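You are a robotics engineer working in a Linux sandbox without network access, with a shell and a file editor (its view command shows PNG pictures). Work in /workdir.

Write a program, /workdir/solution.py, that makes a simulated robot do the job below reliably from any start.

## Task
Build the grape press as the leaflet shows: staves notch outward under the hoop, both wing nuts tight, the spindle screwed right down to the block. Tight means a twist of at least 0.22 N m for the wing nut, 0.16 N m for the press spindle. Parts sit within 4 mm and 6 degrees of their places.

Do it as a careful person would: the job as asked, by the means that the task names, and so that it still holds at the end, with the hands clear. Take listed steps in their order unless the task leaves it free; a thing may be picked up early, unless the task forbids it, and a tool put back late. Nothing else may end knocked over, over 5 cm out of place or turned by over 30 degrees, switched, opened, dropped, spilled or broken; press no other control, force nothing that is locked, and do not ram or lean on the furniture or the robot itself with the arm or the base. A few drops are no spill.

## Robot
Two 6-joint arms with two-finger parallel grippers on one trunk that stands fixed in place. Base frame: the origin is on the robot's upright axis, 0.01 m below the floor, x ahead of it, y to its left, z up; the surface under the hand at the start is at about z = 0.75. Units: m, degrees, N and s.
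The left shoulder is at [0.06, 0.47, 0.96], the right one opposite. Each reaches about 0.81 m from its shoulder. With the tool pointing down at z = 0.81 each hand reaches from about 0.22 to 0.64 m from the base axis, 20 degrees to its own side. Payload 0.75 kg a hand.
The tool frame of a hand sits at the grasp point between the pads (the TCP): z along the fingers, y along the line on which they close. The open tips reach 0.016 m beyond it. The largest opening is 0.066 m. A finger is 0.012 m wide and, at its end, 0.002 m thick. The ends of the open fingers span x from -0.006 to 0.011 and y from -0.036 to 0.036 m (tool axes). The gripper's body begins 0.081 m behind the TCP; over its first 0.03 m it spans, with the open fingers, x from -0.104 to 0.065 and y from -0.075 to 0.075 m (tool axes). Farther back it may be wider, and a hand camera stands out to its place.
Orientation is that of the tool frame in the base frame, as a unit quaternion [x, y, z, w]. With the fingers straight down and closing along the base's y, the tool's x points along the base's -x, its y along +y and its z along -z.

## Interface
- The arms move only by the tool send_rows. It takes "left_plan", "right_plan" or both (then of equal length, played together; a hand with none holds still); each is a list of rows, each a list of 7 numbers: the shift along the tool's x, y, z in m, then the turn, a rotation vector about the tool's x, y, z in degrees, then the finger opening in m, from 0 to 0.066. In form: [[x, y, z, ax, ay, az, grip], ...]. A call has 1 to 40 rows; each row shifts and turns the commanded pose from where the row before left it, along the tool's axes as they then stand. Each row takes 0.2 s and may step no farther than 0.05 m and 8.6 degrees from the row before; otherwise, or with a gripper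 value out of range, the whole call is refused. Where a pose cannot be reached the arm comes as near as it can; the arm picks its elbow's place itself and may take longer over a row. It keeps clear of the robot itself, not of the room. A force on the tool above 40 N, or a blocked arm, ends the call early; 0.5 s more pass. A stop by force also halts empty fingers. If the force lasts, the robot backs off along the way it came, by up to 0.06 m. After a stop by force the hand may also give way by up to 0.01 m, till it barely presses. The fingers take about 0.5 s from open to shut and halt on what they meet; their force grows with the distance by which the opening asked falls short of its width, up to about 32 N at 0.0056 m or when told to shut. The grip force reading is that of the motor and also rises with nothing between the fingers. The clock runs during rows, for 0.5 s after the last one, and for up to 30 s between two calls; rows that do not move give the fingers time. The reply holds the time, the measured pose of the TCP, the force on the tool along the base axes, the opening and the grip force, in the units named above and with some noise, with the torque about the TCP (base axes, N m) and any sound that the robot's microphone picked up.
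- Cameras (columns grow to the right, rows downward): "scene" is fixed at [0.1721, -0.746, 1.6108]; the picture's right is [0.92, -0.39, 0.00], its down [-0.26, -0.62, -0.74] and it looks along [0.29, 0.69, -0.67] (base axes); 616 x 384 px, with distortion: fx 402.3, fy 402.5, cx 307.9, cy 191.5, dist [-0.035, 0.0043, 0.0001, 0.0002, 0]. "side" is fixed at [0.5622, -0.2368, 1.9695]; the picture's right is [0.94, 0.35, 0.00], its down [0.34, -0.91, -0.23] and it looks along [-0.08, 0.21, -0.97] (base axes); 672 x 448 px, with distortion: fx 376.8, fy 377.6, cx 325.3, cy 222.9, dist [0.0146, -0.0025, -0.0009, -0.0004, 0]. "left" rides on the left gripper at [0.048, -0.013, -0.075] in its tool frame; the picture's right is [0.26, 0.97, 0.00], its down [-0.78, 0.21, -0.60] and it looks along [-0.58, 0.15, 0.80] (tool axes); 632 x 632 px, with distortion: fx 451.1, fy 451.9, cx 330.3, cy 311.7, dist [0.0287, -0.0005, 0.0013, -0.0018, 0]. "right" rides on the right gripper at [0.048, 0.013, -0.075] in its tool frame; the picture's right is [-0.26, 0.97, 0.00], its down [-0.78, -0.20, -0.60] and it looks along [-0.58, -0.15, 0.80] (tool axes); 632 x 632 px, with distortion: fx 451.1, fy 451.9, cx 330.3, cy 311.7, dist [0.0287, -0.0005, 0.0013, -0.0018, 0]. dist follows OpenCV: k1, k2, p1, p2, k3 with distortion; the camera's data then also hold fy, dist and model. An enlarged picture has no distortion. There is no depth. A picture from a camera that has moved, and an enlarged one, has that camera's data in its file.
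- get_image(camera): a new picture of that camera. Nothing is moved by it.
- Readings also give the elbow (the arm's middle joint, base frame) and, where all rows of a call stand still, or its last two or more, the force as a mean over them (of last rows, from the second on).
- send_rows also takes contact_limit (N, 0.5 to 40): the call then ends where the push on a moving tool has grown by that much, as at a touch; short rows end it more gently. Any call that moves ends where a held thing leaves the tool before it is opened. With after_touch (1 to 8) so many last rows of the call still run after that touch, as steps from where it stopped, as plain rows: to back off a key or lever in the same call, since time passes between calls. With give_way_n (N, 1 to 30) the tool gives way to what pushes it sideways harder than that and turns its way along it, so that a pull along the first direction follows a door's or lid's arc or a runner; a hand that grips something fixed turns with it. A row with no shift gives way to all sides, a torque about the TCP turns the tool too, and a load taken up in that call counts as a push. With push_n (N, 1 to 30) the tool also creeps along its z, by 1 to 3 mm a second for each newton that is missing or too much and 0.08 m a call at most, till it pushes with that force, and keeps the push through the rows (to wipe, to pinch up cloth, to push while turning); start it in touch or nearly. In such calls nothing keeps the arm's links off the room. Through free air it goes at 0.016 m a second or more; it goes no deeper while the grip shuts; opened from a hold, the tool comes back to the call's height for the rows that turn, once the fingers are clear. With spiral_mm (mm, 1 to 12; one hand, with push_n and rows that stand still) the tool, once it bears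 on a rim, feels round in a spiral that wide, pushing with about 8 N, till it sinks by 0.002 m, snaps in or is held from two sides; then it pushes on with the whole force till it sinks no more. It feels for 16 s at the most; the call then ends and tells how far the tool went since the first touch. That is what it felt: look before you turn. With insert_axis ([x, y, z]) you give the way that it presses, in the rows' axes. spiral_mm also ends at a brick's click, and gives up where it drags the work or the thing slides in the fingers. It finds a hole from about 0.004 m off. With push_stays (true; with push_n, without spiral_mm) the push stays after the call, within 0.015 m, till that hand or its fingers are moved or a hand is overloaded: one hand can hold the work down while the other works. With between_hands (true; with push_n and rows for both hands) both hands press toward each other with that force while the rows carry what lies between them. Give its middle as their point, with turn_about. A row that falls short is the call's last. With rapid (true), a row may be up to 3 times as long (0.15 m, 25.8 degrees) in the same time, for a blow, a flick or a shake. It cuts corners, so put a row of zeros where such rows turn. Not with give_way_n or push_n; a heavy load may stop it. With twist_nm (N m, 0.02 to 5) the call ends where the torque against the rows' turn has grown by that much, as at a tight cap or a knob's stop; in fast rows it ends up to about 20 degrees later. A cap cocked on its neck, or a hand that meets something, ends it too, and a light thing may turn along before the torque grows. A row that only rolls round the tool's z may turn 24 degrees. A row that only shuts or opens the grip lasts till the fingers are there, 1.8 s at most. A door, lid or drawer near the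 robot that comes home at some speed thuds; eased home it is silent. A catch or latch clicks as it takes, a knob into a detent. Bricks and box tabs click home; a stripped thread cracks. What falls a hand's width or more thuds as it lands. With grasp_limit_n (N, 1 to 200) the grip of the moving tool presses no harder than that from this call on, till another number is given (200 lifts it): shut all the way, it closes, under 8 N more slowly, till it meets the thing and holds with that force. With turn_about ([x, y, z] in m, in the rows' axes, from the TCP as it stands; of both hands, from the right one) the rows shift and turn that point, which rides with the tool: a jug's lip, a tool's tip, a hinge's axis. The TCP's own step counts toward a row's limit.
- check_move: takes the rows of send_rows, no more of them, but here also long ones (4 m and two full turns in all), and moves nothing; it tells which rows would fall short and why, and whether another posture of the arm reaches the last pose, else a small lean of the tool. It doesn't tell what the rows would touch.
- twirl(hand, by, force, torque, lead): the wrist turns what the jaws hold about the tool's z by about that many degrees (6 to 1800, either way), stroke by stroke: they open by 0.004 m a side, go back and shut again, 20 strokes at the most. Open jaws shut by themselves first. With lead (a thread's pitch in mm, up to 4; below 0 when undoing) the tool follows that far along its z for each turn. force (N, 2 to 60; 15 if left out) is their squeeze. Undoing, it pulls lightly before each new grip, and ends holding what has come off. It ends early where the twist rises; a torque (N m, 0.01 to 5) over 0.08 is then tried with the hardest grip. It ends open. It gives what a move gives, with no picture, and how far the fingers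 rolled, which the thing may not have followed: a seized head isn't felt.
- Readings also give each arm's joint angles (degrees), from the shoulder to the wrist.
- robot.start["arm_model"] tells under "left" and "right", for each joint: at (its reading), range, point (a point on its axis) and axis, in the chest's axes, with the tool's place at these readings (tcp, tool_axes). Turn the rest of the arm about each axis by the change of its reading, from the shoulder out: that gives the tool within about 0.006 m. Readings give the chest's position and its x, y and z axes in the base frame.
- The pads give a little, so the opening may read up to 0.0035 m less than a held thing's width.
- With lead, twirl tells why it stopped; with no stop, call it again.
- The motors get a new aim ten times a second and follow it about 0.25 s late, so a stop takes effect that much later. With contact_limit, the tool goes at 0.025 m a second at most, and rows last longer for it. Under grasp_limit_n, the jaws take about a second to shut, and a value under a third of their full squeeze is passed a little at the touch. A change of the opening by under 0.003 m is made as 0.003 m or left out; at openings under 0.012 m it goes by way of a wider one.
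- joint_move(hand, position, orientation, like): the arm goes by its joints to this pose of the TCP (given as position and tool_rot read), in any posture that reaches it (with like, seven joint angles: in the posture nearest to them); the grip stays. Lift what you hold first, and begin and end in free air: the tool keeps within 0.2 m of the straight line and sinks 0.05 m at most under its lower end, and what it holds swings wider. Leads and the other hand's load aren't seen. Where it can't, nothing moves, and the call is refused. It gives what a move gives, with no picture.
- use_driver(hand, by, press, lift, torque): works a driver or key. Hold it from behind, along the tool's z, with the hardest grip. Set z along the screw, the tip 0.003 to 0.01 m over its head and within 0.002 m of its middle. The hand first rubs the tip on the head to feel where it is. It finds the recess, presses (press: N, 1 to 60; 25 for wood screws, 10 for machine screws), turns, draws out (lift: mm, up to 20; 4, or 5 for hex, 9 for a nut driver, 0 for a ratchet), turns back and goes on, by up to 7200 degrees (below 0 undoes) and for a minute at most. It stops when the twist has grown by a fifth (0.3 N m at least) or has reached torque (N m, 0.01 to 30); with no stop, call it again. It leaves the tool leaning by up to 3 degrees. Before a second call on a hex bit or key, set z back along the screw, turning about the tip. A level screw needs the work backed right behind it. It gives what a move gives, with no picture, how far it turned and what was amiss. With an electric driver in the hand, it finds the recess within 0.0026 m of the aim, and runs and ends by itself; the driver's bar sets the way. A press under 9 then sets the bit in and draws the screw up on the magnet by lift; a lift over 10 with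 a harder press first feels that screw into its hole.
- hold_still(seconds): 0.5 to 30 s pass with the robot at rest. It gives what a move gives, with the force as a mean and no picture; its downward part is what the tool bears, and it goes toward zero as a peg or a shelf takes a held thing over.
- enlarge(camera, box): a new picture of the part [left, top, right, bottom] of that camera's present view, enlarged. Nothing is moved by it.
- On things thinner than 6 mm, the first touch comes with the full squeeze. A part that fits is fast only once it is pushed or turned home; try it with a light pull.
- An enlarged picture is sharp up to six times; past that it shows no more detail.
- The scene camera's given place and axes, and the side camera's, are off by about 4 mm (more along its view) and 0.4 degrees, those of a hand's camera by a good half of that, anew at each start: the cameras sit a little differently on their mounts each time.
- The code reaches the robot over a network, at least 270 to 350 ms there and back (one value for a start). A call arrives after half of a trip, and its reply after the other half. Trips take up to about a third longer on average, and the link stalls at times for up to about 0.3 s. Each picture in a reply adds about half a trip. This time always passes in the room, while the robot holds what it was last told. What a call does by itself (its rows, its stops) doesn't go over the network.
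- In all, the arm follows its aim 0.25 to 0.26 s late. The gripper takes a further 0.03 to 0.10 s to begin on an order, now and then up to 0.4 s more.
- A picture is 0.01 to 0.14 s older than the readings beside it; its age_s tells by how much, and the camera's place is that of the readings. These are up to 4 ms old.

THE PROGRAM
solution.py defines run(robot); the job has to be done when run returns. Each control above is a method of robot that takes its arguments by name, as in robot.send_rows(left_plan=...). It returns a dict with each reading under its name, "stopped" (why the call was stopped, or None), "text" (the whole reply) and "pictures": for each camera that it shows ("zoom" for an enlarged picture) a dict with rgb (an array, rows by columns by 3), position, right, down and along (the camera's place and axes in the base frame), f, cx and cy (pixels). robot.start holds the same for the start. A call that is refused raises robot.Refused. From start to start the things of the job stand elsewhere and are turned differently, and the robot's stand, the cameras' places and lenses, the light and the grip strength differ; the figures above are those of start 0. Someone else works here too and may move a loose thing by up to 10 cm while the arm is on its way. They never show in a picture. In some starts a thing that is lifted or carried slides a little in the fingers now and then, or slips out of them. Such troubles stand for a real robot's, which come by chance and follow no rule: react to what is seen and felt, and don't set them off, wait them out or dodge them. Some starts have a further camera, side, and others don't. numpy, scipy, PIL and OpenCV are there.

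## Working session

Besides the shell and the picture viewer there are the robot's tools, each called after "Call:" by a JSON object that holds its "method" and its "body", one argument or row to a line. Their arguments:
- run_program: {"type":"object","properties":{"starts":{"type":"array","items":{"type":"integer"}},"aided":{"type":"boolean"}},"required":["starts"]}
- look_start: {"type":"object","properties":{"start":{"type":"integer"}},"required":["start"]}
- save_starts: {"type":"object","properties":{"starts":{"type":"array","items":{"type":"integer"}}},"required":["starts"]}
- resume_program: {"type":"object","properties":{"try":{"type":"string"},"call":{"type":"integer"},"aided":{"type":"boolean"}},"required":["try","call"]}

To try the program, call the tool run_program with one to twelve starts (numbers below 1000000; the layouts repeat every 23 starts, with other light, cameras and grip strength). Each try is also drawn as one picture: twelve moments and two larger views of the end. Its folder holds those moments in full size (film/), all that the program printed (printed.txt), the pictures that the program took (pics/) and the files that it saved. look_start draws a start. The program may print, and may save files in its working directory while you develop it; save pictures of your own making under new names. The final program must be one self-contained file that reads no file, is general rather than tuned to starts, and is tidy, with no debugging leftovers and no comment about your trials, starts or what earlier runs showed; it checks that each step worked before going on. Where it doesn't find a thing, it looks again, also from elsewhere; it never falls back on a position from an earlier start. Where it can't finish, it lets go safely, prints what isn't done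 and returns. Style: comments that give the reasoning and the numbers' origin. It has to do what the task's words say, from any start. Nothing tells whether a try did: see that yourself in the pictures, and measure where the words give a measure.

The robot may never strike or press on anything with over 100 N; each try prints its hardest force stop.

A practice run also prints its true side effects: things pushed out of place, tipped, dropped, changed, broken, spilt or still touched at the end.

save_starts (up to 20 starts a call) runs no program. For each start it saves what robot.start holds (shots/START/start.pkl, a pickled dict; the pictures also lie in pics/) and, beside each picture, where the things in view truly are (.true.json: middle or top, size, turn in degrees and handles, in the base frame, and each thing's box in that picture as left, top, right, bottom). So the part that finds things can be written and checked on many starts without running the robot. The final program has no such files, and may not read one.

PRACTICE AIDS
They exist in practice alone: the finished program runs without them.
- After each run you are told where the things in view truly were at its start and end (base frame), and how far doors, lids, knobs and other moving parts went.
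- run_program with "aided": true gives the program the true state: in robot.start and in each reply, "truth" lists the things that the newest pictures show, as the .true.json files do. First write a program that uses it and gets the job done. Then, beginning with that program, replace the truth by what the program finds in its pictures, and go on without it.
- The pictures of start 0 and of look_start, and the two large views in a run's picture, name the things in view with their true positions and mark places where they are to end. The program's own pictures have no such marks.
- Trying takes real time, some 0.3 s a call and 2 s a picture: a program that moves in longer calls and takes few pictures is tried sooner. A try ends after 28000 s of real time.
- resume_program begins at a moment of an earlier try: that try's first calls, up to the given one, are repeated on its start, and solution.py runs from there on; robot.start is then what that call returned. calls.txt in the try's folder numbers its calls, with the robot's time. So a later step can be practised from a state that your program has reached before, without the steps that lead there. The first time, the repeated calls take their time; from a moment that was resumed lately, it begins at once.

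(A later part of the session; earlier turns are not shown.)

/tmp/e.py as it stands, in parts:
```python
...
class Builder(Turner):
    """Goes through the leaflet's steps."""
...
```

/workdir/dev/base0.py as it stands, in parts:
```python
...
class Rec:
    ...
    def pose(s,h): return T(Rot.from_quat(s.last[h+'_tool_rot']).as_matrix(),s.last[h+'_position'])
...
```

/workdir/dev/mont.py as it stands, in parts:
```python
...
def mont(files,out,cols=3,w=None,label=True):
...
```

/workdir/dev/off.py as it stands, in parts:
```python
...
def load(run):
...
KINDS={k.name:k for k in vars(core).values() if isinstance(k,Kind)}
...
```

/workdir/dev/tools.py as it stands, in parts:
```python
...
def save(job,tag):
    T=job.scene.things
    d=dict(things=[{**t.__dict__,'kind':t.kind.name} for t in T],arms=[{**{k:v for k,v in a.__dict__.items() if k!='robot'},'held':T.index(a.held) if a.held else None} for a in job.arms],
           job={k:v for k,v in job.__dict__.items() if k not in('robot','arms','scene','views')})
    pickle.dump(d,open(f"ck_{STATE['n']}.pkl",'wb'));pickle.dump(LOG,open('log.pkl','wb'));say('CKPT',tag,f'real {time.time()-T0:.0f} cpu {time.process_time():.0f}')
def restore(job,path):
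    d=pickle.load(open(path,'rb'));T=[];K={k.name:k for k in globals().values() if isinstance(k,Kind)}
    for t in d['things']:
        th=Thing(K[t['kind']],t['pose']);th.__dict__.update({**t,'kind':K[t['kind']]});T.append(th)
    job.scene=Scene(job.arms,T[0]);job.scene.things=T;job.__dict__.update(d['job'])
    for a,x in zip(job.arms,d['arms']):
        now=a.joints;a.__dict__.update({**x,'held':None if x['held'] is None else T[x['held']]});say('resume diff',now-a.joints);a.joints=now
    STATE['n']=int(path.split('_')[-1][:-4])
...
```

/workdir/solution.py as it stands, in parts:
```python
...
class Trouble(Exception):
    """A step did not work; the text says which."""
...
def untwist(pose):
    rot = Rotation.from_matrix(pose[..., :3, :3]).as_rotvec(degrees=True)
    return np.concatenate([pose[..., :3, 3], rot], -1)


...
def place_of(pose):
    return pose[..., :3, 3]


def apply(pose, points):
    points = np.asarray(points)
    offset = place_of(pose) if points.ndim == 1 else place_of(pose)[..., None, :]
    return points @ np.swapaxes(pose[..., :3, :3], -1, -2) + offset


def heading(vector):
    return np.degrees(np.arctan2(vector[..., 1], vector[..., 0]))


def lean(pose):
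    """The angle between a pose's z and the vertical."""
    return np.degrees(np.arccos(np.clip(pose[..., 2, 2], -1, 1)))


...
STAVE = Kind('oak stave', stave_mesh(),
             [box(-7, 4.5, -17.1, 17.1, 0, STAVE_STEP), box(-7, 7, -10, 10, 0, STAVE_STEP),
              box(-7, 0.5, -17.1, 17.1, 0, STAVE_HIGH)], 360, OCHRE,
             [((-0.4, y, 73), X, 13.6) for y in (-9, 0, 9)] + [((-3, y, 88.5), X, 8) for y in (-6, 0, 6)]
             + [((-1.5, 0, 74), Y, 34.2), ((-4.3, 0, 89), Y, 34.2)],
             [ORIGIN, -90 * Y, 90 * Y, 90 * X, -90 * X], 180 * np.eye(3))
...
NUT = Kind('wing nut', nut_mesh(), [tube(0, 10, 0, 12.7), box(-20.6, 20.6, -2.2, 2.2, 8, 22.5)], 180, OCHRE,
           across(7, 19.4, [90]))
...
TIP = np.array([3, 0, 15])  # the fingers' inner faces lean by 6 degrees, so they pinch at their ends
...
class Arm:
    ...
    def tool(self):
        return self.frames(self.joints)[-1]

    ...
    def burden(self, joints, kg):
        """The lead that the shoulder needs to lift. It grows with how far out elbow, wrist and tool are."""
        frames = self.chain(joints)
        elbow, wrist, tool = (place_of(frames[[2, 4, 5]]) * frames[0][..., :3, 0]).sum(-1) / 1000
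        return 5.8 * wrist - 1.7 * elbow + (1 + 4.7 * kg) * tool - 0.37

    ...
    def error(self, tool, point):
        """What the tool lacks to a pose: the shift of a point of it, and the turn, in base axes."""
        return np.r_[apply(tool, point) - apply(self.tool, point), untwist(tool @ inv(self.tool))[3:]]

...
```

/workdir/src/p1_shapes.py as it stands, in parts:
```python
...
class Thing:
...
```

```bash
cd /workdir; cat dev/build.py dev/tools.py dev/x1.py dev/tr.sh dev/ed.py dev/py; cat /tmp/f1.txt /tmp/f2.txt
```

```text
import sys,glob
src=''.join(open(f).read() for f in sorted(glob.glob('/workdir/src/p*.py')))
open('/workdir/dev/core.py','w').write(src)
for f in sys.argv[1:]: src+='\n\n'+open('/workdir/dev/'+f+'.py').read()
open('/workdir/solution.py','w').write(src)
compile(src,'solution.py','exec')
# ---- development layer: logging and overlays ----
import pickle, time, os, sys, traceback
np.set_printoptions(suppress=True,linewidth=200,precision=1)
LOG=[];T0=time.time();STATE={'n':0,'clock':0,'truth':[],'k':0}
class Rec:
    def __init__(s,robot):
        s.r=robot;s.start=robot.start;s.Refused=robot.Refused;LOG.append(('start',{},dict(robot.start),0));STATE['truth']=robot.start.get('truth',[])
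    def __getattr__(s,n):
        if n.startswith('_'): raise AttributeError(n)
        def f(**k):
            r=getattr(s.r,n)(**k);STATE['n']+=1;STATE['clock']=r.get('clock',STATE['clock']);STATE['last']=r
            if r.get('truth'): STATE['truth']=r['truth']
            q=dict(r);q['pictures']={c:{a:b for a,b in p.items() if a!='rgb'} for c,p in r['pictures'].items()}
            LOG.append((n,k,q,STATE['n']))
            extra=[l for l in r['text'].split('\n') if not l.startswith(('clock','left_','right_','left joints','right joints','chest','taken','stops so far'))]
            if extra and n not in('get_image','enlarge'): say('  !',n,' | '.join(extra)[:400])
            return r
        return f
def say(*a):
    with open('trace.txt','a') as f: print(f"[{STATE['n']} {STATE['clock']:.0f}s]",*a,file=f)
def draw(v,bodies,others=(),col=(0,255,0),im=None):
    if im is None: im=v.rgb.copy()
    if len(bodies):
        p,n=v.outline(bodies,others,4)
        for u in v.project(p): im[int(round(u[1])),int(round(u[0]))]=col
    return im
def snap(tag,views,bodies=(),others=()):
    STATE['k']+=1
    for i,v in enumerate(views): cv2.imwrite(f"d{STATE['n']:04d}_{STATE['k']:03d}_{tag}{i}.jpg",draw(v,bodies,others)[...,::-1],[cv2.IMWRITE_JPEG_QUALITY,92,cv2.IMWRITE_JPEG_SAMPLING_FACTOR,cv2.IMWRITE_JPEG_SAMPLING_FACTOR_444])
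_locate=locate
def locate(views,bodies,frame,span,doubt,others=(),**k):
    f=_locate(views,bodies,frame,span,doubt,others,**k);tag=sys._getframe(1).f_code.co_name
    if tag not in QUIET:
        say('   ',tag,f'sup {f.support:.2f} n {f.count}',untwist(inv(frame)@f.move@frame),'sd',np.sqrt(np.diag(inv(f.sureness+np.diag(1/np.square(doubt,dtype=float))))))
        snap(tag,views,[(m,f.move@p) for m,p in bodies],others)
    return f
QUIET=set()
KINDS={k.name:k for k in(BASE,PLATE,STAVE,HOOP,BLOCK,BEAM,NUT,SPINDLE)}
def truth_things(job):
    for t in LOG[0][2]['truth']:
        k=KINDS.get(t['name'])
        if k:
            th=Thing(k,shift([t['centre'][0]*1000,t['centre'][1]*1000,job.scene.table])@yaw(t['yaw']+(90 if k in(HOOP,BEAM) else 0))@k.rests[0]);th.rest=k.rests[0];job.scene.things.append(th)
def save(job,tag):
    T=job.scene.things
    d=dict(things=[{**t.__dict__,'kind':t.kind.name} for t in T],arms=[{**{k:v for k,v in a.__dict__.items() if k!='robot'},'held':T.index(a.held) if a.held else None} for a in job.arms],
           job={k:v for k,v in job.__dict__.items() if k not in('robot','arms','scene','views')})
    pickle.dump(d,open(f"ck_{STATE['n']}.pkl",'wb'));pickle.dump(LOG,open('log.pkl','wb'));say('CKPT',tag,f'real {time.time()-T0:.0f} cpu {time.process_time():.0f}')
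def restore(job,path):
    d=pickle.load(open(path,'rb'));T=[];K={k.name:k for k in globals().values() if isinstance(k,Kind)}
    for t in d['things']:
        th=Thing(K[t['kind']],t['pose']);th.__dict__.update({**t,'kind':K[t['kind']]});T.append(th)
    job.scene=Scene(job.arms,T[0]);job.scene.things=T;job.__dict__.update(d['job'])
    for a,x in zip(job.arms,d['arms']):
        now=a.joints;a.__dict__.update({**x,'held':None if x['held'] is None else T[x['held']]});say('resume diff',now-a.joints);a.joints=now
    STATE['n']=int(path.split('_')[-1][:-4])
def guarded(f):
    def run(robot):
        try: f(Rec(robot))
        except Exception: say(traceback.format_exc());print(traceback.format_exc()[-600:])
        finally: pickle.dump(LOG,open('log.pkl','wb'));say('END',f'real {time.time()-T0:.0f} cpu {time.process_time():.0f}')
    return run
def tr(name,p):
    c=[t for t in STATE['truth'] if t['name']==name]
    if c:
        t=min(c,key=lambda t:norm(np.array(t['centre'])*1000-p));return t['centre'],t['yaw'],t['tilt'],t['foot_top_z']
_settle=Arm.settle
def settle(s,tool,point=TIP,*a,**k):
    n=STATE['n'];r=_settle(s,tool,point,*a,**k);say('   settle',r,STATE['n']-n,-s.error(tool,point),'q',s.joints);return r
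Arm.settle=settle
_lower=Handler.lower
def lower(s,arm,pose,step):
    r=_lower(s,arm,pose,step);say('   lower',untwist(inv(pose)@arm.tool@arm.in_hand));return r
Handler.lower=lower
_misfit=misfit
def misfit(*a):
    r=_misfit(*a);say('   misfit',r);return r
def move(job,things,goals,depth,gc=0,keep=False):
    for i in range(4):
        c,th=min(((job.scene.plan(t,goals,gc),t) for t in things),key=lambda x:x[0].cost if x[0] else 1e9);things=[th]
        ok=job.inspect(c.arm,th,c.arm.solve(th.pose@c.grasp),20);c=job.scene.plan(th,goals,gc)
        say('TAKE',th.kind.name,ok,c.arm.name,c.width,apply(c.grasp,TIP),'cost',round(c.cost,1),'goal',c.goal,'at',th.middle,tr(th.kind.name,th.middle))
        ok=job.take(th,c);say('held',ok,'gap',c.arm.gap);assert ok
        c=job.scene.plan(th,goals,gc);say('PUT',c.goal,round(c.cost,1),untwist(c.target))
        if keep and c.goal is not None: return c
        ok=job.put(c.arm,c.target,0 if c.goal is None else depth);assert ok
        job.release(c.arm,STRADDLE if c.goal is None else LET_GO);job.check_place(job.close_views(c.arm,th),th,4);say('LEFT',untwist(inv(c.target)@th.pose),tr(th.kind.name,th.middle))
        if c.goal is not None: th.seat=c.target;save(job,th.kind.name);return c
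def fixtures(job):
    sc=job.scene;P=sc.base.pose;t=[t for t in STATE['all'] if t['name']=='leaflet']
    sc.things+=[Thing(RACK,P@shift([0,310,0])),Thing(HOLDER,P@shift([55,-345,0])),Thing(LEAFLET,P@shift([190,0,0]))]
def spindle(job):
    th=[t for t in job.scene.things if t.kind is SPINDLE][0];V=[job.enlarged(c,th.middle,200) for c in job.fixed]
    f=max((locate(V,[(SPINDLE.mesh,p)],shift(th.middle),[20,20,0,0,0,15],[20,20,3,1,1,15],job.scene.bodies(th))._replace(sureness=p) for p in yaw(np.arange(0,360,30),th.middle)@th.pose),key=lambda f:f.support)
    th.pose=f.move@f.sureness
def resume(robot,ck):
    robot.start=dict(robot.start,pictures=pickle.load(open(f'/workdir/shots/{ck.split("start")[1].split("/")[0]}/start.pkl','rb'))['pictures'],**{k:v for k,v in robot.hold_still(seconds=.5).items() if k!='pictures'})
    job=Handler(robot);restore(job,f'/workdir/runs/{ck}.pkl');STATE['n']+=1;return job
#!/bin/bash
# trace of a run from call $2 to $3, compact
awk -v a=${2:-0} -v b=${3:-99999} '{n=substr($1,2)+0; if($1!~/^\[/ || (n>=a && n<=b)) print}' /workdir/runs/$1/trace.txt | sed -E 's/ sd \[[^]]*\]//; s/ [0-9]+s\]/]/; s/ +/ /g; s/\[ /[/g; s/ \]/]/g' | cut -c1-${4:-170}
def sub(f,a,b,n=1):
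    import glob
    f=glob.glob('/workdir/src/'+f+'*.py')[0] if '/' not in f else f
    s=open(f).read();assert s.count(a)>=1 and (n==0 or s.count(a)==n),(f,s.count(a),a[:80]);open(f,'w').write(s.replace(a,b))
def between(f,a,z,b):
    "replace from the start of a up to (not including) z"
    import glob
    f=glob.glob('/workdir/src/'+f+'*.py')[0] if '/' not in f else f
    s=open(f).read();assert s.count(a)==1,(f,s.count(a),a);i=s.index(a);j=s.index(z,i+1) if z else len(s);open(f,'w').write(s[:i]+b+s[j:])
#!/bin/bash
cd /workdir/dev; PYTHONPATH=/workdir/dev:$PYTHONPATH OMP_NUM_THREADS=1 python3 "$@"
```

```bash
cd /workdir; cat > dev/x1.py <<'EOF'
QUIET|={'recognise','find_leaflet','<genexpr>','<listcomp>','calibrate','find_base'}
def tr(name,p):
    c=[t for t in STATE['truth'] if t['name']==name]
    if c:
        t=min(c,key=lambda t:norm(np.array(t['centre'])*1000-p));return t['centre'],t['yaw'],t['tilt'],t['foot_top_z']
    return ''
def wrapm(cls,name,before=None,after=None):
    f=getattr(cls,name)
    def g(s,*a,**k):
        n=STATE['n']
        if before: before(s,*a,**k)
        r=f(s,*a,**k)
        if after: after(r,STATE['n']-n,s,*a,**k)
        return r
    setattr(cls,name,g)
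def rel(job,pose):
    p=inv(job.scene.base.pose)@pose;return np.r_[place_of(p),lean(p),heading(p[:3,0])]
wrapm(Arm,'settle',after=lambda r,n,s,tool,point=TIP,*a,**k:say('   settle',r,n,-s.error(tool,point),'q',s.joints))
wrapm(Arm,'grip',after=lambda r,n,s,o,**k:say('   grip',round(o,1),'gap',round(s.gap,1)))
wrapm(Handler,'lower',after=lambda r,n,s,arm,pose,b:say('   lower',untwist(inv(pose)@arm.tool@arm.in_hand)))
_misfit=misfit
def misfit(*a):
    r=_misfit(*a);say('   misfit',r);return r
wrapm(Handler,'take',before=lambda s,th,c:say('TAKE',th.kind.name,c.arm.name,c.width,apply(c.grasp,TIP),'tilt',round(180-float(lean(th.pose@c.grasp))),'cost',round(c.cost,1),'goal',c.goal,'at',rel(s,th.pose),tr(th.kind.name,th.middle)))
wrapm(Handler,'put',before=lambda s,arm,seat,d:say('PUT',arm.held.kind.name,rel(s,seat),'gap',round(arm.gap,1)),after=lambda r,n,s,*a:say('put',r,n))
wrapm(Handler,'seat',after=lambda r,n,s,*a,**k:say('SEAT',r,n))
wrapm(Handler,'inspect',after=lambda r,n,s,arm,th,near:say('inspected',th.kind.name,rel(s,th.pose)))
wrapm(Scene,'way_in',after=lambda r,n,s,arm:len(r) and say('SLIDE',len(r),arm.burden(arm.joints,arm.held.kind.kg),arm.burden(r[-1],arm.held.kind.kg)))
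def _stock(r,n,s,lost=None):
    say('STOCK',n,f'cpu {time.process_time():.0f}')
    for t in s.scene.things[1:] if not lost else s.scene.things[-2:]: say('     ',t.kind.name,rel(s,t.pose))
wrapm(Lookout,'take_stock',before=lambda s,lost=None:lost and (say('LOST',lost.kind.name,rel(s,lost.pose),[l.strip() for l in traceback.format_exc().split('\n') if ', in ' in l and ', in g' not in l][-1].split()[-1]),print('lost',lost.kind.name,STATE['n'])),after=_stock)
wrapm(Turner,'check_thread',after=lambda r,n,s,arm,th:say('  thread',rel(s,th.pose),'lag',round(r)))
wrapm(Turner,'swing',after=lambda r,n,s,arm,th,angle,**k:say('  swing',arm.name,angle,k,r,'gap',round(arm.gap,1),'tq',arm.torque))
wrapm(Turner,'best_stroke',after=lambda r,n,*a:say('  stroke',r[0].name,np.array(r[1]),r[2]))
wrapm(Turner,'start_nut',after=lambda r,n,*a:say('START NUT',r,n))
_install=Builder.install
def install(s,kind,goals,*a,**k):
    if kind is not STAVE and any(t.kind is kind and t.seat is not None and norm(place_of(t.seat)-place_of(goals[0]))<20 for t in s.scene.things): return
    r=_install(s,kind,goals,*a,**k);save(s,kind.name)
    if STOP==kind.name: raise Trouble('dev stop')
    return r
Builder.install=install
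_look=Builder.look_around
def look_around(s):
    if RESUME: restore(s,f'/workdir/runs/{RESUME}.pkl');STATE['n']+=1
    else: _look(s);save(s,'found')
Builder.look_around=look_around
_run=run
@guarded
def run(robot):
    if RESUME:
        robot.start=dict(robot.start,pictures=pickle.load(open(f'/workdir/runs/{RESUME.split("/")[0]}/first.pkl','rb')),**{k:v for k,v in robot.hold_still(seconds=.5).items() if k!='pictures'})
    pickle.dump(dict(robot.start['pictures']),open('first.pkl','wb'))
    _run(robot)
RESUME=STOP=None
EOF
cat > dev/b.sh <<'EOF'
#!/bin/bash
# dev build; args are python lines appended
cd /workdir; python3 dev/build.py tools x1 && for l in "$@"; do echo "$l" >> solution.py; done
EOF
chmod +x dev/b.sh; dev/b.sh; sleep 200; cat /tmp/f1.txt /tmp/f2.txt
```

```text
again ['oak stave']
3 144s flet0[223   0   0] rack63[   0  310 -179] pl76 be79 lder88[  55 -346 -179] bl72 nu81 nu77 st61 st60 ho68 sp47 st60 st57 st55 st53 st51
again ['press spindle']
5 122s flet0[219   0   0] rack60[  0 309   0] pl80 be63 lder77[  55 -345    0] bl74 nu66 nu58 st88 st83 st78 st73 st70 st67 st67 ho65 st58
11 122s flet0[220  -5   0] rack60[  0 311   0] pl73 be72 lder70[  55 -346    0] bl72 nu68 nu66 st70 st63 st61 st59 st58 st68 ho64 sp56 st62 st55
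20 77s flet0[195 -65   2] rack66[  0 310   0] ho78 pl80 be72 lder72[  55 -345    0] bl81 nu80 nu78 sp66 st81 st81 st79 st74 st67 st65 st63 st58!(7,-179)
```

Call:
{"method": "run_program", "body": {
  "starts": [0,1,3,5],
  "aided": true
}}

```text
start 0: the program ran to its end; ended at 2118 s after 1125 calls; force stops 0; side effects: none; picture: runs/026_start0/film.png
truly, at the start (base frame, m): oak stave middle [0.621, 0.494, 0.797], turned -146.0 degrees; oak stave middle [0.477, 0.391, 0.797], turned 177.0 degrees; oak stave middle [0.474, 0.326, 0.797], turned 177.0 degrees; oak stave middle [0.386, 0.227, 0.797], turned 55.0 degrees; oak stave middle [0.746, 0.49, 0.797], turned 73.0 degrees; oak stave middle [0.567, 0.386, 0.797], turned 177.0 degrees; oak stave middle [0.563, 0.321, 0.797], turned 177.0 degrees; oak stave middle [0.668, 0.208, 0.797], turned 56.0 degrees; iron hoop middle [0.693, 0.353, 0.757], turned -82.0 degrees; pressing plate middle [0.325, -0.058, 0.77], turned -65.0 degrees; pressing block middle [0.529, -0.184, 0.792], turned -65.0 degrees; press beam middle [0.641, -0.332, 0.761], turned -85.0 degrees; wing nut middle [0.303, -0.242, 0.761], turned 141.0 degrees; wing nut middle [0.401, -0.303, 0.761], turned 139.0 degrees; press spindle middle [0.505, -0.289, 0.767], turned -140.0 degrees
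truly, at the end (base frame, m): oak stave middle [0.502, -0.029, 0.841], turned -95.0 degrees; oak stave middle [0.559, 0.043, 0.833], turned -2.0 degrees; oak stave middle [0.467, 0.087, 0.833], turned 132.0 degrees; oak stave middle [0.542, 0.004, 0.834], turned -48.0 degrees; oak stave middle [0.449, 0.049, 0.833], turned 177.0 degrees; oak stave middle [0.506, -0.021, 0.856], turned -90.0 degrees; oak stave middle [0.509, 0.002, 0.857], turned -83.0 degrees; oak stave middle [0.507, 0.101, 0.833], turned 87.0 degrees; iron hoop middle [0.693, 0.353, 0.757], turned -82.0 degrees; pressing plate middle [0.505, 0.049, 0.824], turned -57.0 degrees; pressing block middle [0.529, -0.184, 0.792], turned -65.0 degrees; press beam middle [0.641, -0.332, 0.761], turned -85.0 degrees; wing nut middle [0.303, -0.242, 0.761], turned 141.0 degrees; wing nut middle [0.401, -0.303, 0.761], turned 139.0 degrees; press spindle middle [0.505, -0.289, 0.767], turned -140.0 degrees
lost oak stave 371
lost oak stave 599
lost oak stave 743
lost oak stave 927
lost oak stave 1005
Stopped: no hand can carry the oak stave from where it is. Not done: the staves, the hoop, the block, the beam, the wing nuts, the spindle.

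start 1: the program ran to its end; ended at 1939 s after 1070 calls; force stops 0; side effects: none; picture: runs/026_start1/film.png
truly, at the start (base frame, m): oak stave middle [0.326, 0.436, 0.797], turned -163.0 degrees; oak stave middle [0.276, 0.226, 0.797], turned -103.0 degrees; oak stave middle [0.365, 0.233, 0.797], turned 142.0 degrees; oak stave middle [0.452, 0.187, 0.797], turned -168.0 degrees; oak stave middle [0.461, 0.479, 0.797], turned -45.0 degrees; oak stave middle [0.571, 0.313, 0.797], turned -179.0 degrees; oak stave middle [0.572, 0.248, 0.797], turned -179.0 degrees; oak stave middle [0.573, 0.183, 0.797], turned -179.0 degrees; iron hoop middle [0.707, 0.293, 0.756], turned -30.0 degrees; pressing plate middle [0.462, -0.225, 0.77], turned 104.0 degrees; pressing block middle [0.626, -0.189, 0.792], turned -120.0 degrees; press beam middle [0.709, -0.31, 0.76], turned 92.0 degrees; wing nut middle [0.555, -0.256, 0.761], turned 44.0 degrees; wing nut middle [0.404, -0.383, 0.761], turned -72.0 degrees; press spindle middle [0.563, -0.331, 0.767], turned 27.0 degrees
truly, at the end (base frame, m): oak stave middle [0.531, 0.026, 0.833], turned 91.0 degrees; oak stave middle [0.532, -0.084, 0.833], turned -89.0 degrees; oak stave middle [0.57, 0.01, 0.833], turned 47.0 degrees; oak stave middle [0.492, 0.009, 0.833], turned 135.0 degrees; oak stave middle [0.571, -0.068, 0.833], turned -44.0 degrees; oak stave middle [0.494, -0.069, 0.833], turned -134.0 degrees; oak stave middle [0.476, -0.031, 0.833], turned -178.0 degrees; oak stave middle [0.587, -0.028, 0.833], turned 1.0 degrees; iron hoop middle [0.532, -0.029, 0.873], turned -88.0 degrees; pressing plate middle [0.533, -0.03, 0.824], turned 13.0 degrees; pressing block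 middle [0.533, -0.029, 0.858], turned -128.0 degrees; press beam middle [0.608, -0.111, 0.79], turned 44.0 degrees; wing nut middle [0.555, -0.256, 0.761], turned 44.0 degrees; wing nut middle [0.404, -0.383, 0.761], turned -72.0 degrees; press spindle middle [0.558, -0.314, 0.767], turned 91.0 degrees
lost iron hoop 563
lost iron hoop 884
lost press beam 1002
lost press spindle 1020
lost press beam 1054
Stopped: no hand can carry the press beam from where it is. Not done: the beam, the wing nuts, the spindle.

start 3: the program ran to its end; ended at 1298 s after 715 calls; force stops 0; side effects: none; picture: runs/026_start3/film.png
truly, at the start (base frame, m): oak stave middle [0.429, 0.333, 0.782], turned -146.0 degrees; oak stave middle [0.299, 0.231, 0.782], turned -106.0 degrees; oak stave middle [0.4, 0.253, 0.782], turned 96.0 degrees; oak stave middle [0.456, 0.116, 0.782], turned 176.0 degrees; oak stave middle [0.573, 0.385, 0.782], turned -111.0 degrees; oak stave middle [0.555, 0.239, 0.782], turned 176.0 degrees; oak stave middle [0.551, 0.174, 0.782], turned 176.0 degrees; oak stave middle [0.546, 0.109, 0.782], turned 176.0 degrees; iron hoop middle [0.716, 0.203, 0.741], turned -13.0 degrees; pressing plate middle [0.624, -0.19, 0.755], turned 66.0 degrees; pressing block middle [0.598, -0.305, 0.777], turned 92.0 degrees; press beam middle [0.689, -0.507, 0.745], turned -106.0 degrees; wing nut middle [0.359, -0.27, 0.746], turned -50.0 degrees; wing nut middle [0.282, -0.554, 0.746], turned -12.0 degrees; press spindle middle [0.552, -0.46, 0.752], turned 86.0 degrees
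truly, at the end (base frame, m): oak stave middle [0.49, -0.045, 0.818], turned 86.0 degrees; oak stave middle [0.45, -0.058, 0.818], turned 130.0 degrees; oak stave middle [0.482, -0.155, 0.818], turned -94.0 degrees; oak stave middle [0.444, -0.136, 0.818], turned -139.0 degrees; oak stave middle [0.522, -0.141, 0.818], turned -48.0 degrees; oak stave middle [0.431, -0.096, 0.818], turned 175.0 degrees; oak stave middle [0.527, -0.063, 0.818], turned 41.0 degrees; oak stave middle [0.541, -0.104, 0.818], turned -5.0 degrees; iron hoop middle [0.29, -0.005, 0.741], turned -89.0 degrees; pressing plate middle [0.486, -0.099, 0.809], turned 60.0 degrees; pressing block middle [0.598, -0.305, 0.777], turned 92.0 degrees; press beam middle [0.689, -0.507, 0.745], turned -106.0 degrees; wing nut middle [0.359, -0.27, 0.746], turned -50.0 degrees; wing nut middle [0.282, -0.554, 0.746], turned -12.0 degrees; press spindle middle [0.552, -0.46, 0.752], turned 86.0 degrees
lost iron hoop 573
lost iron hoop 591
lost iron hoop 609
lost iron hoop 627
lost iron hoop 645
lost iron hoop 663
lost iron hoop 681
lost iron hoop 699
Stopped: the iron hoop does not go into its place. Not done: the hoop, the block, the beam, the wing nuts, the spindle.

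start 5: the program ran to its end; ended at 1405 s after 867 calls; force stops 55, the hardest at 40 N; side effects: none; picture: runs/026_start5/film.png
truly, at the start (base frame, m): oak stave middle [0.367, 0.458, 0.797], turned -58.0 degrees; oak stave middle [0.38, 0.334, 0.797], turned -149.0 degrees; oak stave middle [0.415, 0.368, 0.797], turned -174.0 degrees; oak stave middle [0.443, 0.25, 0.797], turned -3.0 degrees; oak stave middle [0.55, 0.543, 0.797], turned -33.0 degrees; oak stave middle [0.498, 0.443, 0.797], turned -174.0 degrees; oak stave middle [0.505, 0.378, 0.797], turned -174.0 degrees; oak stave middle [0.512, 0.314, 0.797], turned -174.0 degrees; iron hoop middle [0.604, 0.369, 0.757], turned 4.0 degrees; pressing plate middle [0.367, -0.197, 0.77], turned -122.0 degrees; pressing block middle [0.471, -0.127, 0.792], turned 112.0 degrees; press beam middle [0.718, -0.266, 0.761], turned 102.0 degrees; wing nut middle [0.501, -0.259, 0.761], turned 79.0 degrees; wing nut middle [0.405, -0.368, 0.761], turned -159.0 degrees; press spindle middle [0.606, -0.197, 0.767], turned 149.0 degrees
truly, at the end (base frame, m): oak stave middle [0.526, 0.14, 0.833], turned 52.0 degrees; oak stave middle [0.439, 0.091, 0.833], turned -174.0 degrees; oak stave middle [0.546, 0.104, 0.833], turned 8.0 degrees; oak stave middle [0.486, 0.152, 0.833], turned 96.0 degrees; oak stave middle [0.534, 0.063, 0.833], turned -39.0 degrees; oak stave middle [0.449, 0.131, 0.833], turned 142.0 degrees; oak stave middle [0.497, 0.042, 0.833], turned -84.0 degrees; oak stave middle [0.457, 0.055, 0.833], turned -128.0 degrees; iron hoop middle [0.493, 0.097, 0.874], turned 96.0 degrees; pressing plate middle [0.493, 0.098, 0.824], turned -33.0 degrees;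 pressing block middle [0.494, 0.098, 0.858], turned -179.0 degrees; press beam middle [0.492, 0.099, 0.926], turned 96.0 degrees; wing nut middle [0.503, -0.007, 0.951], turned -11.0 degrees; wing nut middle [0.405, -0.368, 0.761], turned -159.0 degrees; press spindle middle [0.604, -0.199, 0.767], turned -179.0 degrees
lost wing nut 695
Stopped: not found: wing nut. Not done: the wing nuts, the spindle.
```

```bash
cd /workdir; dev/tr.sh 026_start0 | grep -E "TAKE|PUT|put |SEAT|LOST|CKPT|STOCK|SLIDE|END" | cut -c1-150
```

```text
[98] STOCK 52 cpu 159
[98] CKPT found real 466 cpu 159
[102] TAKE pressing plate left 24 [0. 0. 28.] tilt 30 cost 0.1 goal 1 at [-171.9 -114. 0.1 0.2 4.1] ([0.325, -0.058, 0.77], -65.0, 0, [0.75, 0.791])
[115] PUT pressing plate [0. 0. 53.6 0. 15.] gap 22.6
[130] put True 15
[135] SEAT False 20
[139] TAKE pressing plate left 24 [0. 0. 28.] tilt 30 cost 0.1 goal 1 at [-0.9 0.1 53.5 0.2 17.9] ([0.502, 0.046, 0.824], -54.0, 0, [0.804, 0.845])
[150] PUT pressing plate [0. 0. 53.6 0. 15.] gap 22.6
[164] put True 14
[169] SEAT True 19
[169] CKPT pressing plate real 581 cpu 163
[173] TAKE oak stave left 34.2 [-4.3 0. 89.] tilt 30 cost 4.0 goal 7 at [-126.1 173.2 -0. 0.4 57.2] ([0.386, 0.227, 0.797], 55.0, 0, [0.75, 0.845])
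[181] PUT oak stave [38.7 -38.7 36. 0. -45.] gap 33.9
[198] put True 17
[203] SEAT True 22
[203] CKPT oak stave real 642 cpu 169
[207] TAKE oak stave left 8.0 [-3. 6. 88.5] tilt 30 cost 4.0 goal 2 at [155.2 170.2 -0.8 0.1 59.4] ([0.668, 0.208, 0.797], 56.0, 0, [0.75, 0.845])
[218] PUT oak stave [0. 54.8 36. 0. 90.] gap 7.0
[239] put True 21
[244] SEAT True 26
[244] CKPT oak stave real 709 cpu 172
[248] TAKE oak stave left 13.6 [-0.4 0. 73.] tilt 30 cost 4.0 goal 3 at [-44.6 277.1 -0.2 0.1 179.5] ([0.474, 0.326, 0.797], 177.0, 0, [0.75, 0.845])
[260] PUT oak stave [-38.7 38.7 36. 0. 135.] gap 12.8
[277] put True 17
[282] SEAT True 22
[282] CKPT oak stave real 775 cpu 175
[286] TAKE oak stave left 8.0 [-3. -6. 88.5] tilt 40 cost 4.0 goal 0 at [-44.9 341.8 -0.7 0.1 179.9] ([0.477, 0.391, 0.797], 177.0, 0, [0.75, 0.845])
[295] PUT oak stave [54.8 0. 36. 0. -0.] gap 7.2
[325] put True 30
[330] SEAT True 35
[330] CKPT oak stave real 864 cpu 180
[334] TAKE oak stave left 8.0 [-3. -6. 88.5] tilt 40 cost 4.0 goal 6 at [93.2 453.3 -1.2 0.1 -143.2] ([0.621, 0.494, 0.797], -146.0, 0, [0.75, 0.845])
[345] PUT oak stave [0. -54.8 36. 0. -90.] gap 7.0
[366] put True 21
[371] LOST oak stave [0.1 -54.9 35.9 1.3 -90.4] seat
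[489] STOCK 118 cpu 632
[493] TAKE oak stave left 8.0 [-3. -6. 88.5] tilt 40 cost 4.0 goal 6 at [44.7 342.2 -1.8 0.4 179.5] ([0.567, 0.386, 0.797], 177.0, 0, [0.75, 0.845])
[503] PUT oak stave [0. -54.8 36. 0. -90.] gap 7.0
[599] LOST oak stave [-9.7 -49.8 38.8 2.4 -90.5] send
[717] STOCK 118 cpu 1246
[721] TAKE oak stave left 8.0 [-3. -6. 88.5] tilt 40 cost 4.0 goal 6 at [44.8 277.7 -1.1 0.1 -180.] ([0.563, 0.321, 0.797], 177.0, 0, [0.75, 0.845])
[730] PUT oak stave [0. -54.8 36. 0. -90.] gap 6.7
[743] LOST oak stave [-5.9 -51.4 66.2 5. -89.] send
[861] STOCK 118 cpu 1724
[865] TAKE oak stave left 8.0 [-3. -6. 88.5] tilt 40 cost 12.4 goal None at [220.9 455.8 -2.6 0.1 77.3] ([0.746, 0.49, 0.797], 73.0, 0, [0.75, 0.845])
[876] PUT oak stave [-210.8 -54. -1. 0. 121.2] gap 7.2
[885] put True 9
[891] TAKE oak stave left 8.0 [-3. 6. 88.5] tilt 30 cost 4.0 goal 4 at [-210.2 -54.1 -1.1 0.2 121.4] ([0.292, 0.005, 0.797], 118.0, 0, [0.75, 0.845])
[901] PUT oak stave [-54.8 0. 36. 0. 180.] gap 7.2
[918] put True 17
[923] SEAT True 22
[923] CKPT oak stave real 3426 cpu 1733
[927] LOST oak stave [119.7 637.8 32.4 90.2 90.1] inspect
[993] STOCK 66 cpu 1914
[999] TAKE oak stave left 34.2 [-1.5 0. 74.] tilt 20 cost 15.5 goal None at [-251.5 646.9 21.5 90. -90.2] ([0.507, 0.101, 0.833], 87.0, 0, [0.786, 0.8
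[1005] LOST oak stave [-252.4 649.7 21.3 90. -89.4] check_place
[1123] STOCK 118 cpu 2352
[1125] END real 4367 cpu 2354
```

View /workdir/runs/026_start0/film.png

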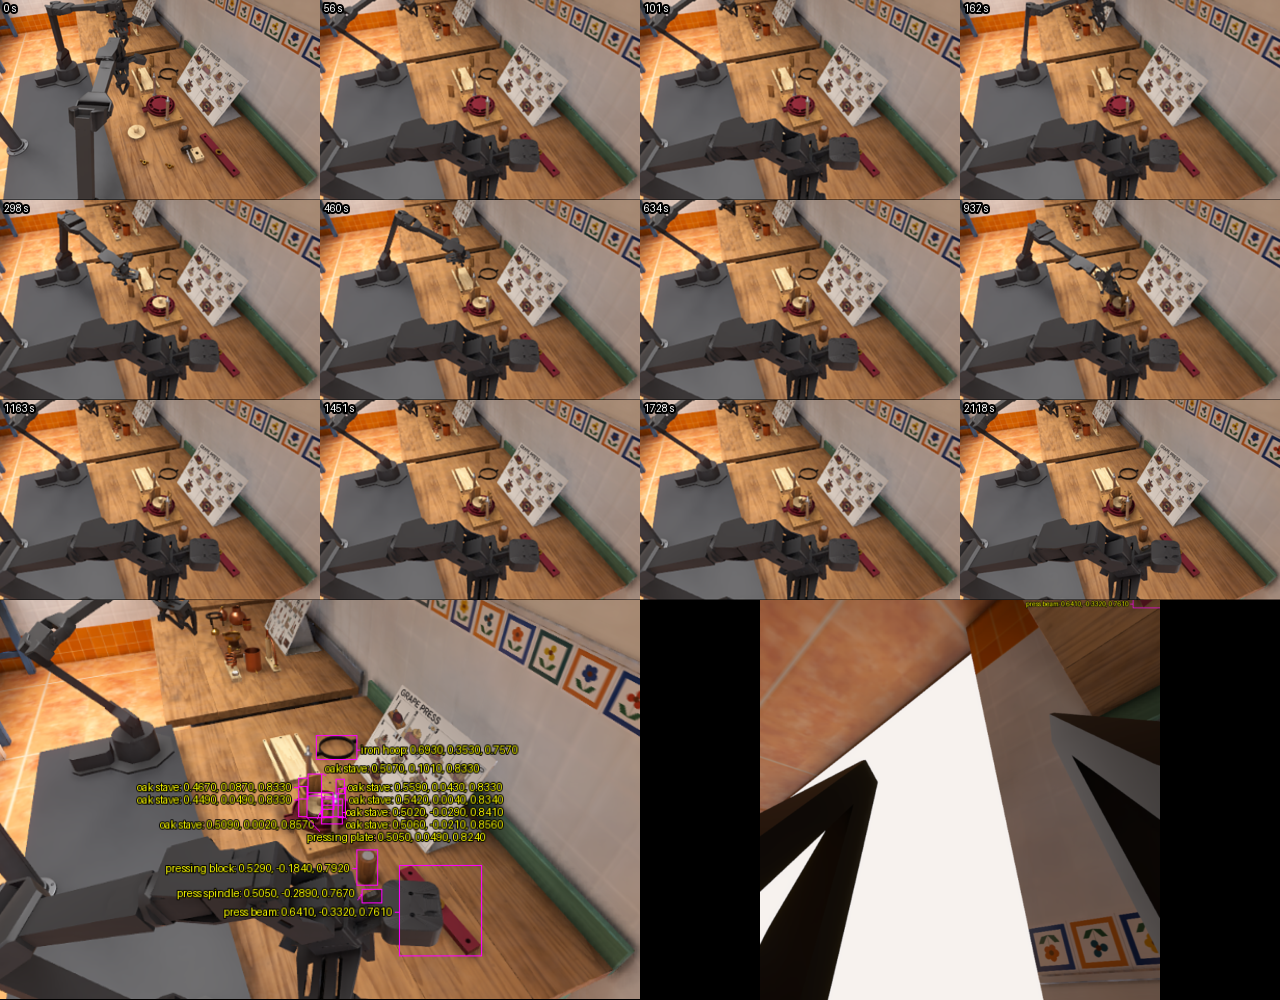

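```bash
cd /workdir; dev/tr.sh 026_start0 330 372; ls runs/026_start0/ | grep -E "^d03[4-7]"; ls runs/026_start0/pics | awk -F_ '$1>340 && $1<373' | tr '\n' ' '; dev/tr.sh 026_start0 98 98
```

```text
[330] misfit [1.3 -1. 0.1 0.5]
[330] SEAT True 35
[330] CKPT oak stave real 864 cpu 180
[334] inspected oak stave [93.2 453.3 -1.2 0.1 -143.2]
[334] TAKE oak stave left 8.0 [-3. -6. 88.5] tilt 40 cost 4.0 goal 6 at [93.2 453.3 -1.2 0.1 -143.2] ([0.621, 0.494, 0.797], -146.0, 0, [0.75, 0.845])
[336] settle True 1 [-0.1 -1.6 -1.3 -0.1 0.3 -0.3] q [-17. 36.9 79.5 46.4 56.6 -95.8]
[337] check_place sup 0.60 n 181 [-0.2 0.4 0.2 -0.1 -0.1 0.5]
[338] settle True 1 [0.1 1.6 -2.6 0.1 0.1 -0.2] q [-17.4 39.4 80.9 48.3 53.5 -99.3]
[339] check_place sup 0.65 n 219 [0.5 -0.5 0.4 -0.1 -0.1 -0.1]
[342] settle True 3 [0. 0.4 -0.7 -0.1 0. -0.1] q [-17.3 39.2 81. 48.6 53.6 -99.3]
[343] grip 0 gap 7.0
[345] check_hold sup 0.66 n 174 [0.2 0.1 -0.4 -0.4 -0.6 -1.5]
[345] check_hold sup 0.65 n 175 [0.3 0.1 -0.6 -0.5 -0.6 -1.6]
[345] PUT oak stave [0. -54.8 36. 0. -90.] gap 7.0
[347] settle True 1 [-1.6 -0.3 -1.5 0.3 0.8 0.3] q [57.6 44.8 54.2 -34.1 57.9 65.2]
[350] check_hold sup 0.65 n 391 [-0.4 0.7 -0.4 -0. 0.7 -0.4]
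[350] check_hold sup 0.64 n 391 [-0.4 0.8 -0.4 -0. 0.7 -0.5]
[352] settle True 2 [-1.2 0.9 -1.9 1.2 0.5 0.2] q [58. 45.3 54.5 -35.8 57.7 65.7]
[352] settle True 0 [-1.2 0.9 1.1 1.2 0.5 0.2] q [58. 45.3 54.5 -35.8 57.7 65.7]
[355] check_hold sup 0.63 n 380 [-0.1 -0.2 -0.2 -0. 0. -0.2]
[355] check_hold sup 0.63 n 381 [-0.1 -0.2 -0.2 -0. 0. -0.3]
[358] settle True 3 [-0.3 0.3 0.1 -0.1 0.1 0.1] q [57.8 44.3 57.2 -36.3 55.1 67.1]
[361] settle True 3 [0. 0. -0.1 -0.1 0.1 -0.2] q [57.7 44.9 58.5 -37. 53.3 68.2]
[362] lower [-0.7 -0.5 -6.1 -0.2 0.3 -0.1]
[363] lower [1.5 1.9 0. 0.6 0.4 -0.4]
[366] check_hold sup 0.71 n 314 [0.3 0.1 -0.2 -0.6 1. 0.6]
[366] check_hold sup 0.71 n 314 [0.3 0.1 -0.2 -0.6 1. 0.6]
[366] misfit [0.2 -0.1 1.3 0.4]
[366] put True 21
[367] grip 12.5 gap 13.3
[368] ! send_rows stopped in row 5 (left hand): the held thing left the tool; the commanded pose is now the measured one
[371] LOST oak stave [0.1 -54.9 35.9 1.3 -90.4] seat
d0345_059_check_hold0.jpg
d0345_060_check_hold0.jpg
d0350_061_check_hold0.jpg
d0350_061_check_hold1.jpg
d0350_061_check_hold2.jpg
d0350_062_check_hold0.jpg
d0350_062_check_hold1.jpg
d0350_062_check_hold2.jpg
d0355_063_check_hold0.jpg
d0355_063_check_hold1.jpg
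d0355_063_check_hold2.jpg
d0355_064_check_hold0.jpg
d0355_064_check_hold1.jpg
d0355_064_check_hold2.jpg
d0366_065_check_hold0.jpg
d0366_065_check_hold1.jpg
d0366_065_check_hold2.jpg
d0366_066_check_hold0.jpg
d0366_066_check_hold1.jpg
d0366_066_check_hold2.jpg
345_left.json 345_left.png 346_zoom.json 346_zoom.png 347_zoom.json 347_zoom.png 362_left.json 362_left.png 363_zoom.json 363_zoom.png 364_zoom.json 364_zoom.png 367_left.json 367_left.png 368_zoom.json 368_zoom.png 369_zoom.json 369_zoom.png 371_left.json 371_left.png 372_zoom.json 372_zoom.png [98] STOCK 52 cpu 159
[98] leaflet [204.9 -3.2 -1.3 0.2 3.8]
[98] stave rack [-0.2 310.3 0.1 0.2 0.1]
[98] iron hoop [172.5 316.7 -0.8 1. 10.4]
[98] pressing plate [-173.2 -113.8 0.3 0.1 4.9]
[98] press beam [157.3 -370.8 -0.6 0.6 7.9]
[98] spindle holder [55.3 -345.5 -0.6 0.4 0.1]
[98] pressing block [37.8 -229.3 0.2 0.3 -3.2]
[98] wing nut [-185.4 -298.7 1.2 0.1 144.4]
[98] wing nut [-84.4 -354.5 0.8 0. 142.5]
[98] oak stave [44. 278.1 -0.6 0.4 -179.2]
[98] oak stave [-126.9 174.2 -0.6 0.1 58.]
[98] oak stave [-44.8 277.4 -0.2 0.3 179.7]
[98] oak stave [155.4 169.5 0.1 0. 60.6]
[98] oak stave [-45. 343.3 -1. 0.2 -179.9]
[98] oak stave [46.4 344.5 -2.2 0.2 -179.9]
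[98] press spindle [16.8 -376.9 5. 74.7 -167.5]
[98] oak stave [93.8 454.1 -1.2 0.1 -142.9]
[98] oak stave [219. 456.9 -1.3 0.1 76.4]
[98] CKPT found real 466 cpu 159
```

```bash
cd /workdir; ls runs/026_start0/pics | wc -l; ls runs/026_start0/pics | head -3; grep -nE "^ *(36[5-9]|37[0-2])\b" runs/026_start0/calls.txt | cut -c1-200; sed -n 366,373p runs/026_start0/calls.txt | cut -c1-200; cat dev/mont.py; cat dev/off.py
```

```text
1248
000_left.json
000_left.png
000_right.json
365:365 577.6 s enlarge
366:366 578.1 s enlarge
367:367 580.5 s send_rows
368:368 582.8 s send_rows
369:369 583.1 s get_image
370:370 583.7 s enlarge
371:371 584.2 s enlarge
372:372 592.7 s send_rows
366 578.1 s enlarge
367 580.5 s send_rows
368 582.8 s send_rows
369 583.1 s get_image
370 583.7 s enlarge
371 584.2 s enlarge
372 592.7 s send_rows
373 593.8 s joint_move
import sys
from PIL import Image, ImageDraw
import os
def mont(files,out,cols=3,w=None,label=True):
    ims=[Image.open(f).convert('RGB') if isinstance(f,str) else Image.fromarray(f) for f in files]
    if w: ims=[im.resize((w,int(im.height*w/im.width)),Image.LANCZOS) for im in ims]
    W=max(i.width for i in ims);H=max(i.height for i in ims)
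    M=Image.new('RGB',(W*min(cols,len(ims)),H*((len(ims)+cols-1)//cols)))
    for k,im in enumerate(ims):
        if label and isinstance(files[k],str): ImageDraw.Draw(im).text((3,3),os.path.basename(files[k]),fill=(0,255,255))
        M.paste(im,((k%cols)*W,(k//cols)*H))
    M.save(out)
if __name__=='__main__':
    mont(sys.argv[4:],sys.argv[1],int(sys.argv[2]),int(sys.argv[3]) or None)
"offline helpers"
import sys,pickle,glob,os,time,json
sys.path.insert(0,'/workdir/dev')
from core import *
import core
from mont import mont
np.set_printoptions(suppress=True,linewidth=200,precision=2)
def draw(v,bodies,others=(),k=1,col=(0,255,0),im=None):
    if im is None:
        im=v.rgb.copy();im[v.free==0,2]|=96;im=cv2.resize(im,None,fx=k,fy=k,interpolation=cv2.INTER_CUBIC)
    if len(bodies):
        p,n=v.outline(bodies,others,4/k)
        for u in (v.project(p)+.5)*k-.5: im[int(round(u[1])),int(round(u[0]))]=col
    return im
def load(run):
    "list of (call, kwargs, state, picture)"
    run='/workdir/runs/'+run
    L=pickle.load(open(run+'/log.pkl','rb'));fs=sorted((f for f in glob.glob(run+'/pics/*.png') if not os.path.basename(f).startswith('000')),key=lambda f:int(os.path.basename(f).split('_')[0]))
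    P=[];last={}
    for n,k,q,i in L:
        last.update(q)
        for c,p in q.get('pictures',{}).items():
            if n=='start': continue
            p.update(file=fs[len(P)],cam=k['camera'],zoom=c=='zoom',state=dict(last),call=i);P.append(p)
    return L,P
def pic(p): return {**p,'rgb':cv2.imread(p['file'])[...,::-1].copy()}
class Fake:
    def __init__(s,start): s.start=start
    def get_image(s,camera): return {'pictures':{camera:pic(s.p)}}
def handview(arm,p):
    arm.robot=Fake(None);arm.robot.p=p;arm.read(p['state']);return arm.look()
class Run:
    "views of a run with the calibration of one of its checkpoints"
    def __init__(s,run,ck=None):
        s.L,s.P=load(run);cks=sorted(glob.glob(f'/workdir/runs/{run}/ck_*.pkl'),key=lambda f:int(f.split('_')[-1][:-4]))
        s.ck=pickle.load(open(cks[-1] if ck is None else f'/workdir/runs/{ck}.pkl' if isinstance(ck,str) else f'/workdir/runs/{run}/ck_{ck}.pkl','rb'))
        st=pickle.load(open('/workdir/shots/0/start.pkl','rb'));s.arms={h:Arm(Fake(st),h) for h in('left','right')}
        for a,x in zip(s.arms.values(),s.ck['arms']): a.faults=x['faults'];a.mount=x['mount'];a.sightings=x['sightings']
        s.base=s.ck['things'][0]['pose'];s.truth=s.L[0][2].get('truth')
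    def view(s,call):
        p=[p for p in s.P if p['call']==call][0]
        if p['cam'] in s.arms and not p['zoom']: return handview(s.arms[p['cam']],p)
        v=View(pic(p));v.pose=s.ck['job']['fixes'][p['cam']]@v.pose;return v
def show(ims,cols=3,w=640,out='/tmp/m.png'):
    ims=[cv2.resize(i,(w,int(i.shape[0]*w/i.shape[1])),interpolation=cv2.INTER_AREA) if i.shape[1]!=w else i for i in ims];rows=[]
    for k in range(0,len(ims),cols):
        r=ims[k:k+cols];h=max(i.shape[0] for i in r);row=np.zeros((h,w*cols,3),np.uint8)
        for j,i in enumerate(r): row[:i.shape[0],j*w:j*w+w]=i
        rows.append(row)
    cv2.imwrite(out,np.vstack(rows)[...,::-1])
def fitparams(make,p,views,reaches=(8,5,3,2,2),sd=None):
    "make(p,k) -> (bodies,others) for view k; Gauss-Newton on edges, by finite differences of nearest edge"
    p=np.array(p,float);p0=p.copy();sd=np.full(len(p),20.) if sd is None else np.array(sd,float)
    def ends(b): return np.concatenate([m.edges[:,:2]@q[:3,:3].T+q[:3,3] for m,q in b])
    for reach in reaches:
        Js=[];os_=[];cs=[]
        for k,v in enumerate(views):
            b,o=make(p,k);pts,n=v.outline(b,o,5)
            if not len(pts): continue
            off,c=v.match(pts,n,reach);E=ends(b);d=E[:,1]-E[:,0]
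            t=np.clip(((pts[:,None]-E[:,0])*d).sum(2)/((d*d).sum(1)+1e-9),0,1);e=norm(E[:,0]+t[...,None]*d-pts[:,None],axis=2).argmin(1);t=t[np.arange(len(e)),e][:,None]
            J=[]
            for i in range(len(p)):
                E2=ends(make(p+np.eye(len(p))[i]*.05,k)[0]);J.append(((v.project(E2[e,0]*(1-t)+E2[e,1]*t)-v.project(E[e,0]*(1-t)+E[e,1]*t))*n).sum(1)/.05)
            Js.append(np.array(J).T);os_.append(off);cs.append(c)
        J,off,c=map(np.concatenate,(Js,os_,cs));s=np.zeros(len(p))
        for _ in range(6):
            m=off-J@s;W=J.T*c/(1+(4*m/reach)**2);s=np.linalg.solve(W@J+np.diag(1/sd**2),W@off-(p-p0)/sd**2)
        p=p+s
    print('sup',np.mean(c*(abs(m)<1)).round(2),'p',p,'sd',np.sqrt(np.diag(inv(W@J+np.diag(1/sd**2)))));return p
KINDS={k.name:k for k in vars(core).values() if isinstance(k,Kind)}
def survey_of(run):
    V=[]
    for d in pickle.load(open(f'/workdir/runs/{run}/views.pkl','rb')):
        v=View.__new__(View);v.__dict__.update(d);v.open=v.free;v.edges=None;v.maps={};v.image=np.log(cv2.GaussianBlur(np.float32(v.rgb),(0,0),.8)+60);V.append(v)
    r=Run(run);T=[Thing(k,shift([t['centre'][0]*1000,t['centre'][1]*1000,r.base[2,3]])@yaw(t['yaw']+(90 if k in(HOOP,BEAM) else 0))@k.rests[0]) for t in r.truth for k in [KINDS.get(t['name'])] if k and k.pinches]
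    for a in r.arms.values(): a.joints=PARKED+[0,1.,.2,0,0,0]
    for v in V[:-12]: v.blockers=r.arms['left'].bodies()+r.arms['right'].bodies()
    return V,r,T
```

```bash
cd /workdir; cat >> dev/off.py <<'EOF'
def things_of(r): return [Thing(KINDS[t['kind']],t['pose'],t['seat']) for t in r.ck['things']]
def file_of(r,call): return [p['file'] for p in r.P if p['call']==call][0]
EOF
cat > dev/pv.py <<'EOF'
"pv.py RUN call... : the raw pictures of these calls"
from off import *
L,P=load(sys.argv[1]);fs=[p['file'] for c in sys.argv[2:] for p in P if p['call']==int(c)];print([os.path.basename(f) for f in fs]);mont(fs,'/tmp/m.png',min(3,len(fs)),560)
EOF
dev/py -c "
from off import *
L,P=load('026_start0');print(len(P),[(p['call'],p['cam'],os.path.basename(p['file'])) for p in P if 340<p['call']<380])"; ls runs/026_start0/pics/*.png | wc -l;  ls runs/026_start0/pics/*.png | sed -n 100,125p | xargs -n1 basename | tr '\n' ' '; rm /tmp/m.png; dev/py pv.py 026_start0 364 365 366 369 370 371
```

```text
620 [(345, 'left', '385_left.png'), (348, 'left', '388_left.png'), (349, 'side', '389_zoom.png'), (350, 'scene', '390_zoom.png'), (353, 'left', '393_left.png'), (354, 'side', '394_zoom.png'), (355, 'scene', '395_zoom.png'), (364, 'left', '405_left.png'), (365, 'side', '406_zoom.png'), (366, 'scene', '407_zoom.png'), (369, 'left', '410_left.png'), (370, 'side', '411_zoom.png'), (371, 'scene', '412_zoom.png'), (374, 'side', '415_zoom.png'), (375, 'side', '416_zoom.png'), (376, 'side', '417_zoom.png'), (377, 'scene', '418_zoom.png'), (378, 'scene', '419_zoom.png'), (379, 'scene', '420_zoom.png')]
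624
1069_zoom.png 1070_zoom.png 1071_zoom.png 1072_zoom.png 1073_zoom.png 1074_zoom.png 1076_left.png 1078_left.png 107_left.png 1080_left.png 1083_zoom.png 1084_zoom.png 1085_zoom.png 1086_zoom.png 1087_zoom.png 1088_zoom.png 1089_zoom.png 1090_zoom.png 1091_zoom.png 1092_zoom.png 1093_zoom.png 1094_zoom.png 1095_zoom.png 1096_zoom.png 1097_zoom.png 1098_zoom.png ['405_left.png', '406_zoom.png', '407_zoom.png', '410_left.png', '411_zoom.png', '412_zoom.png']
```

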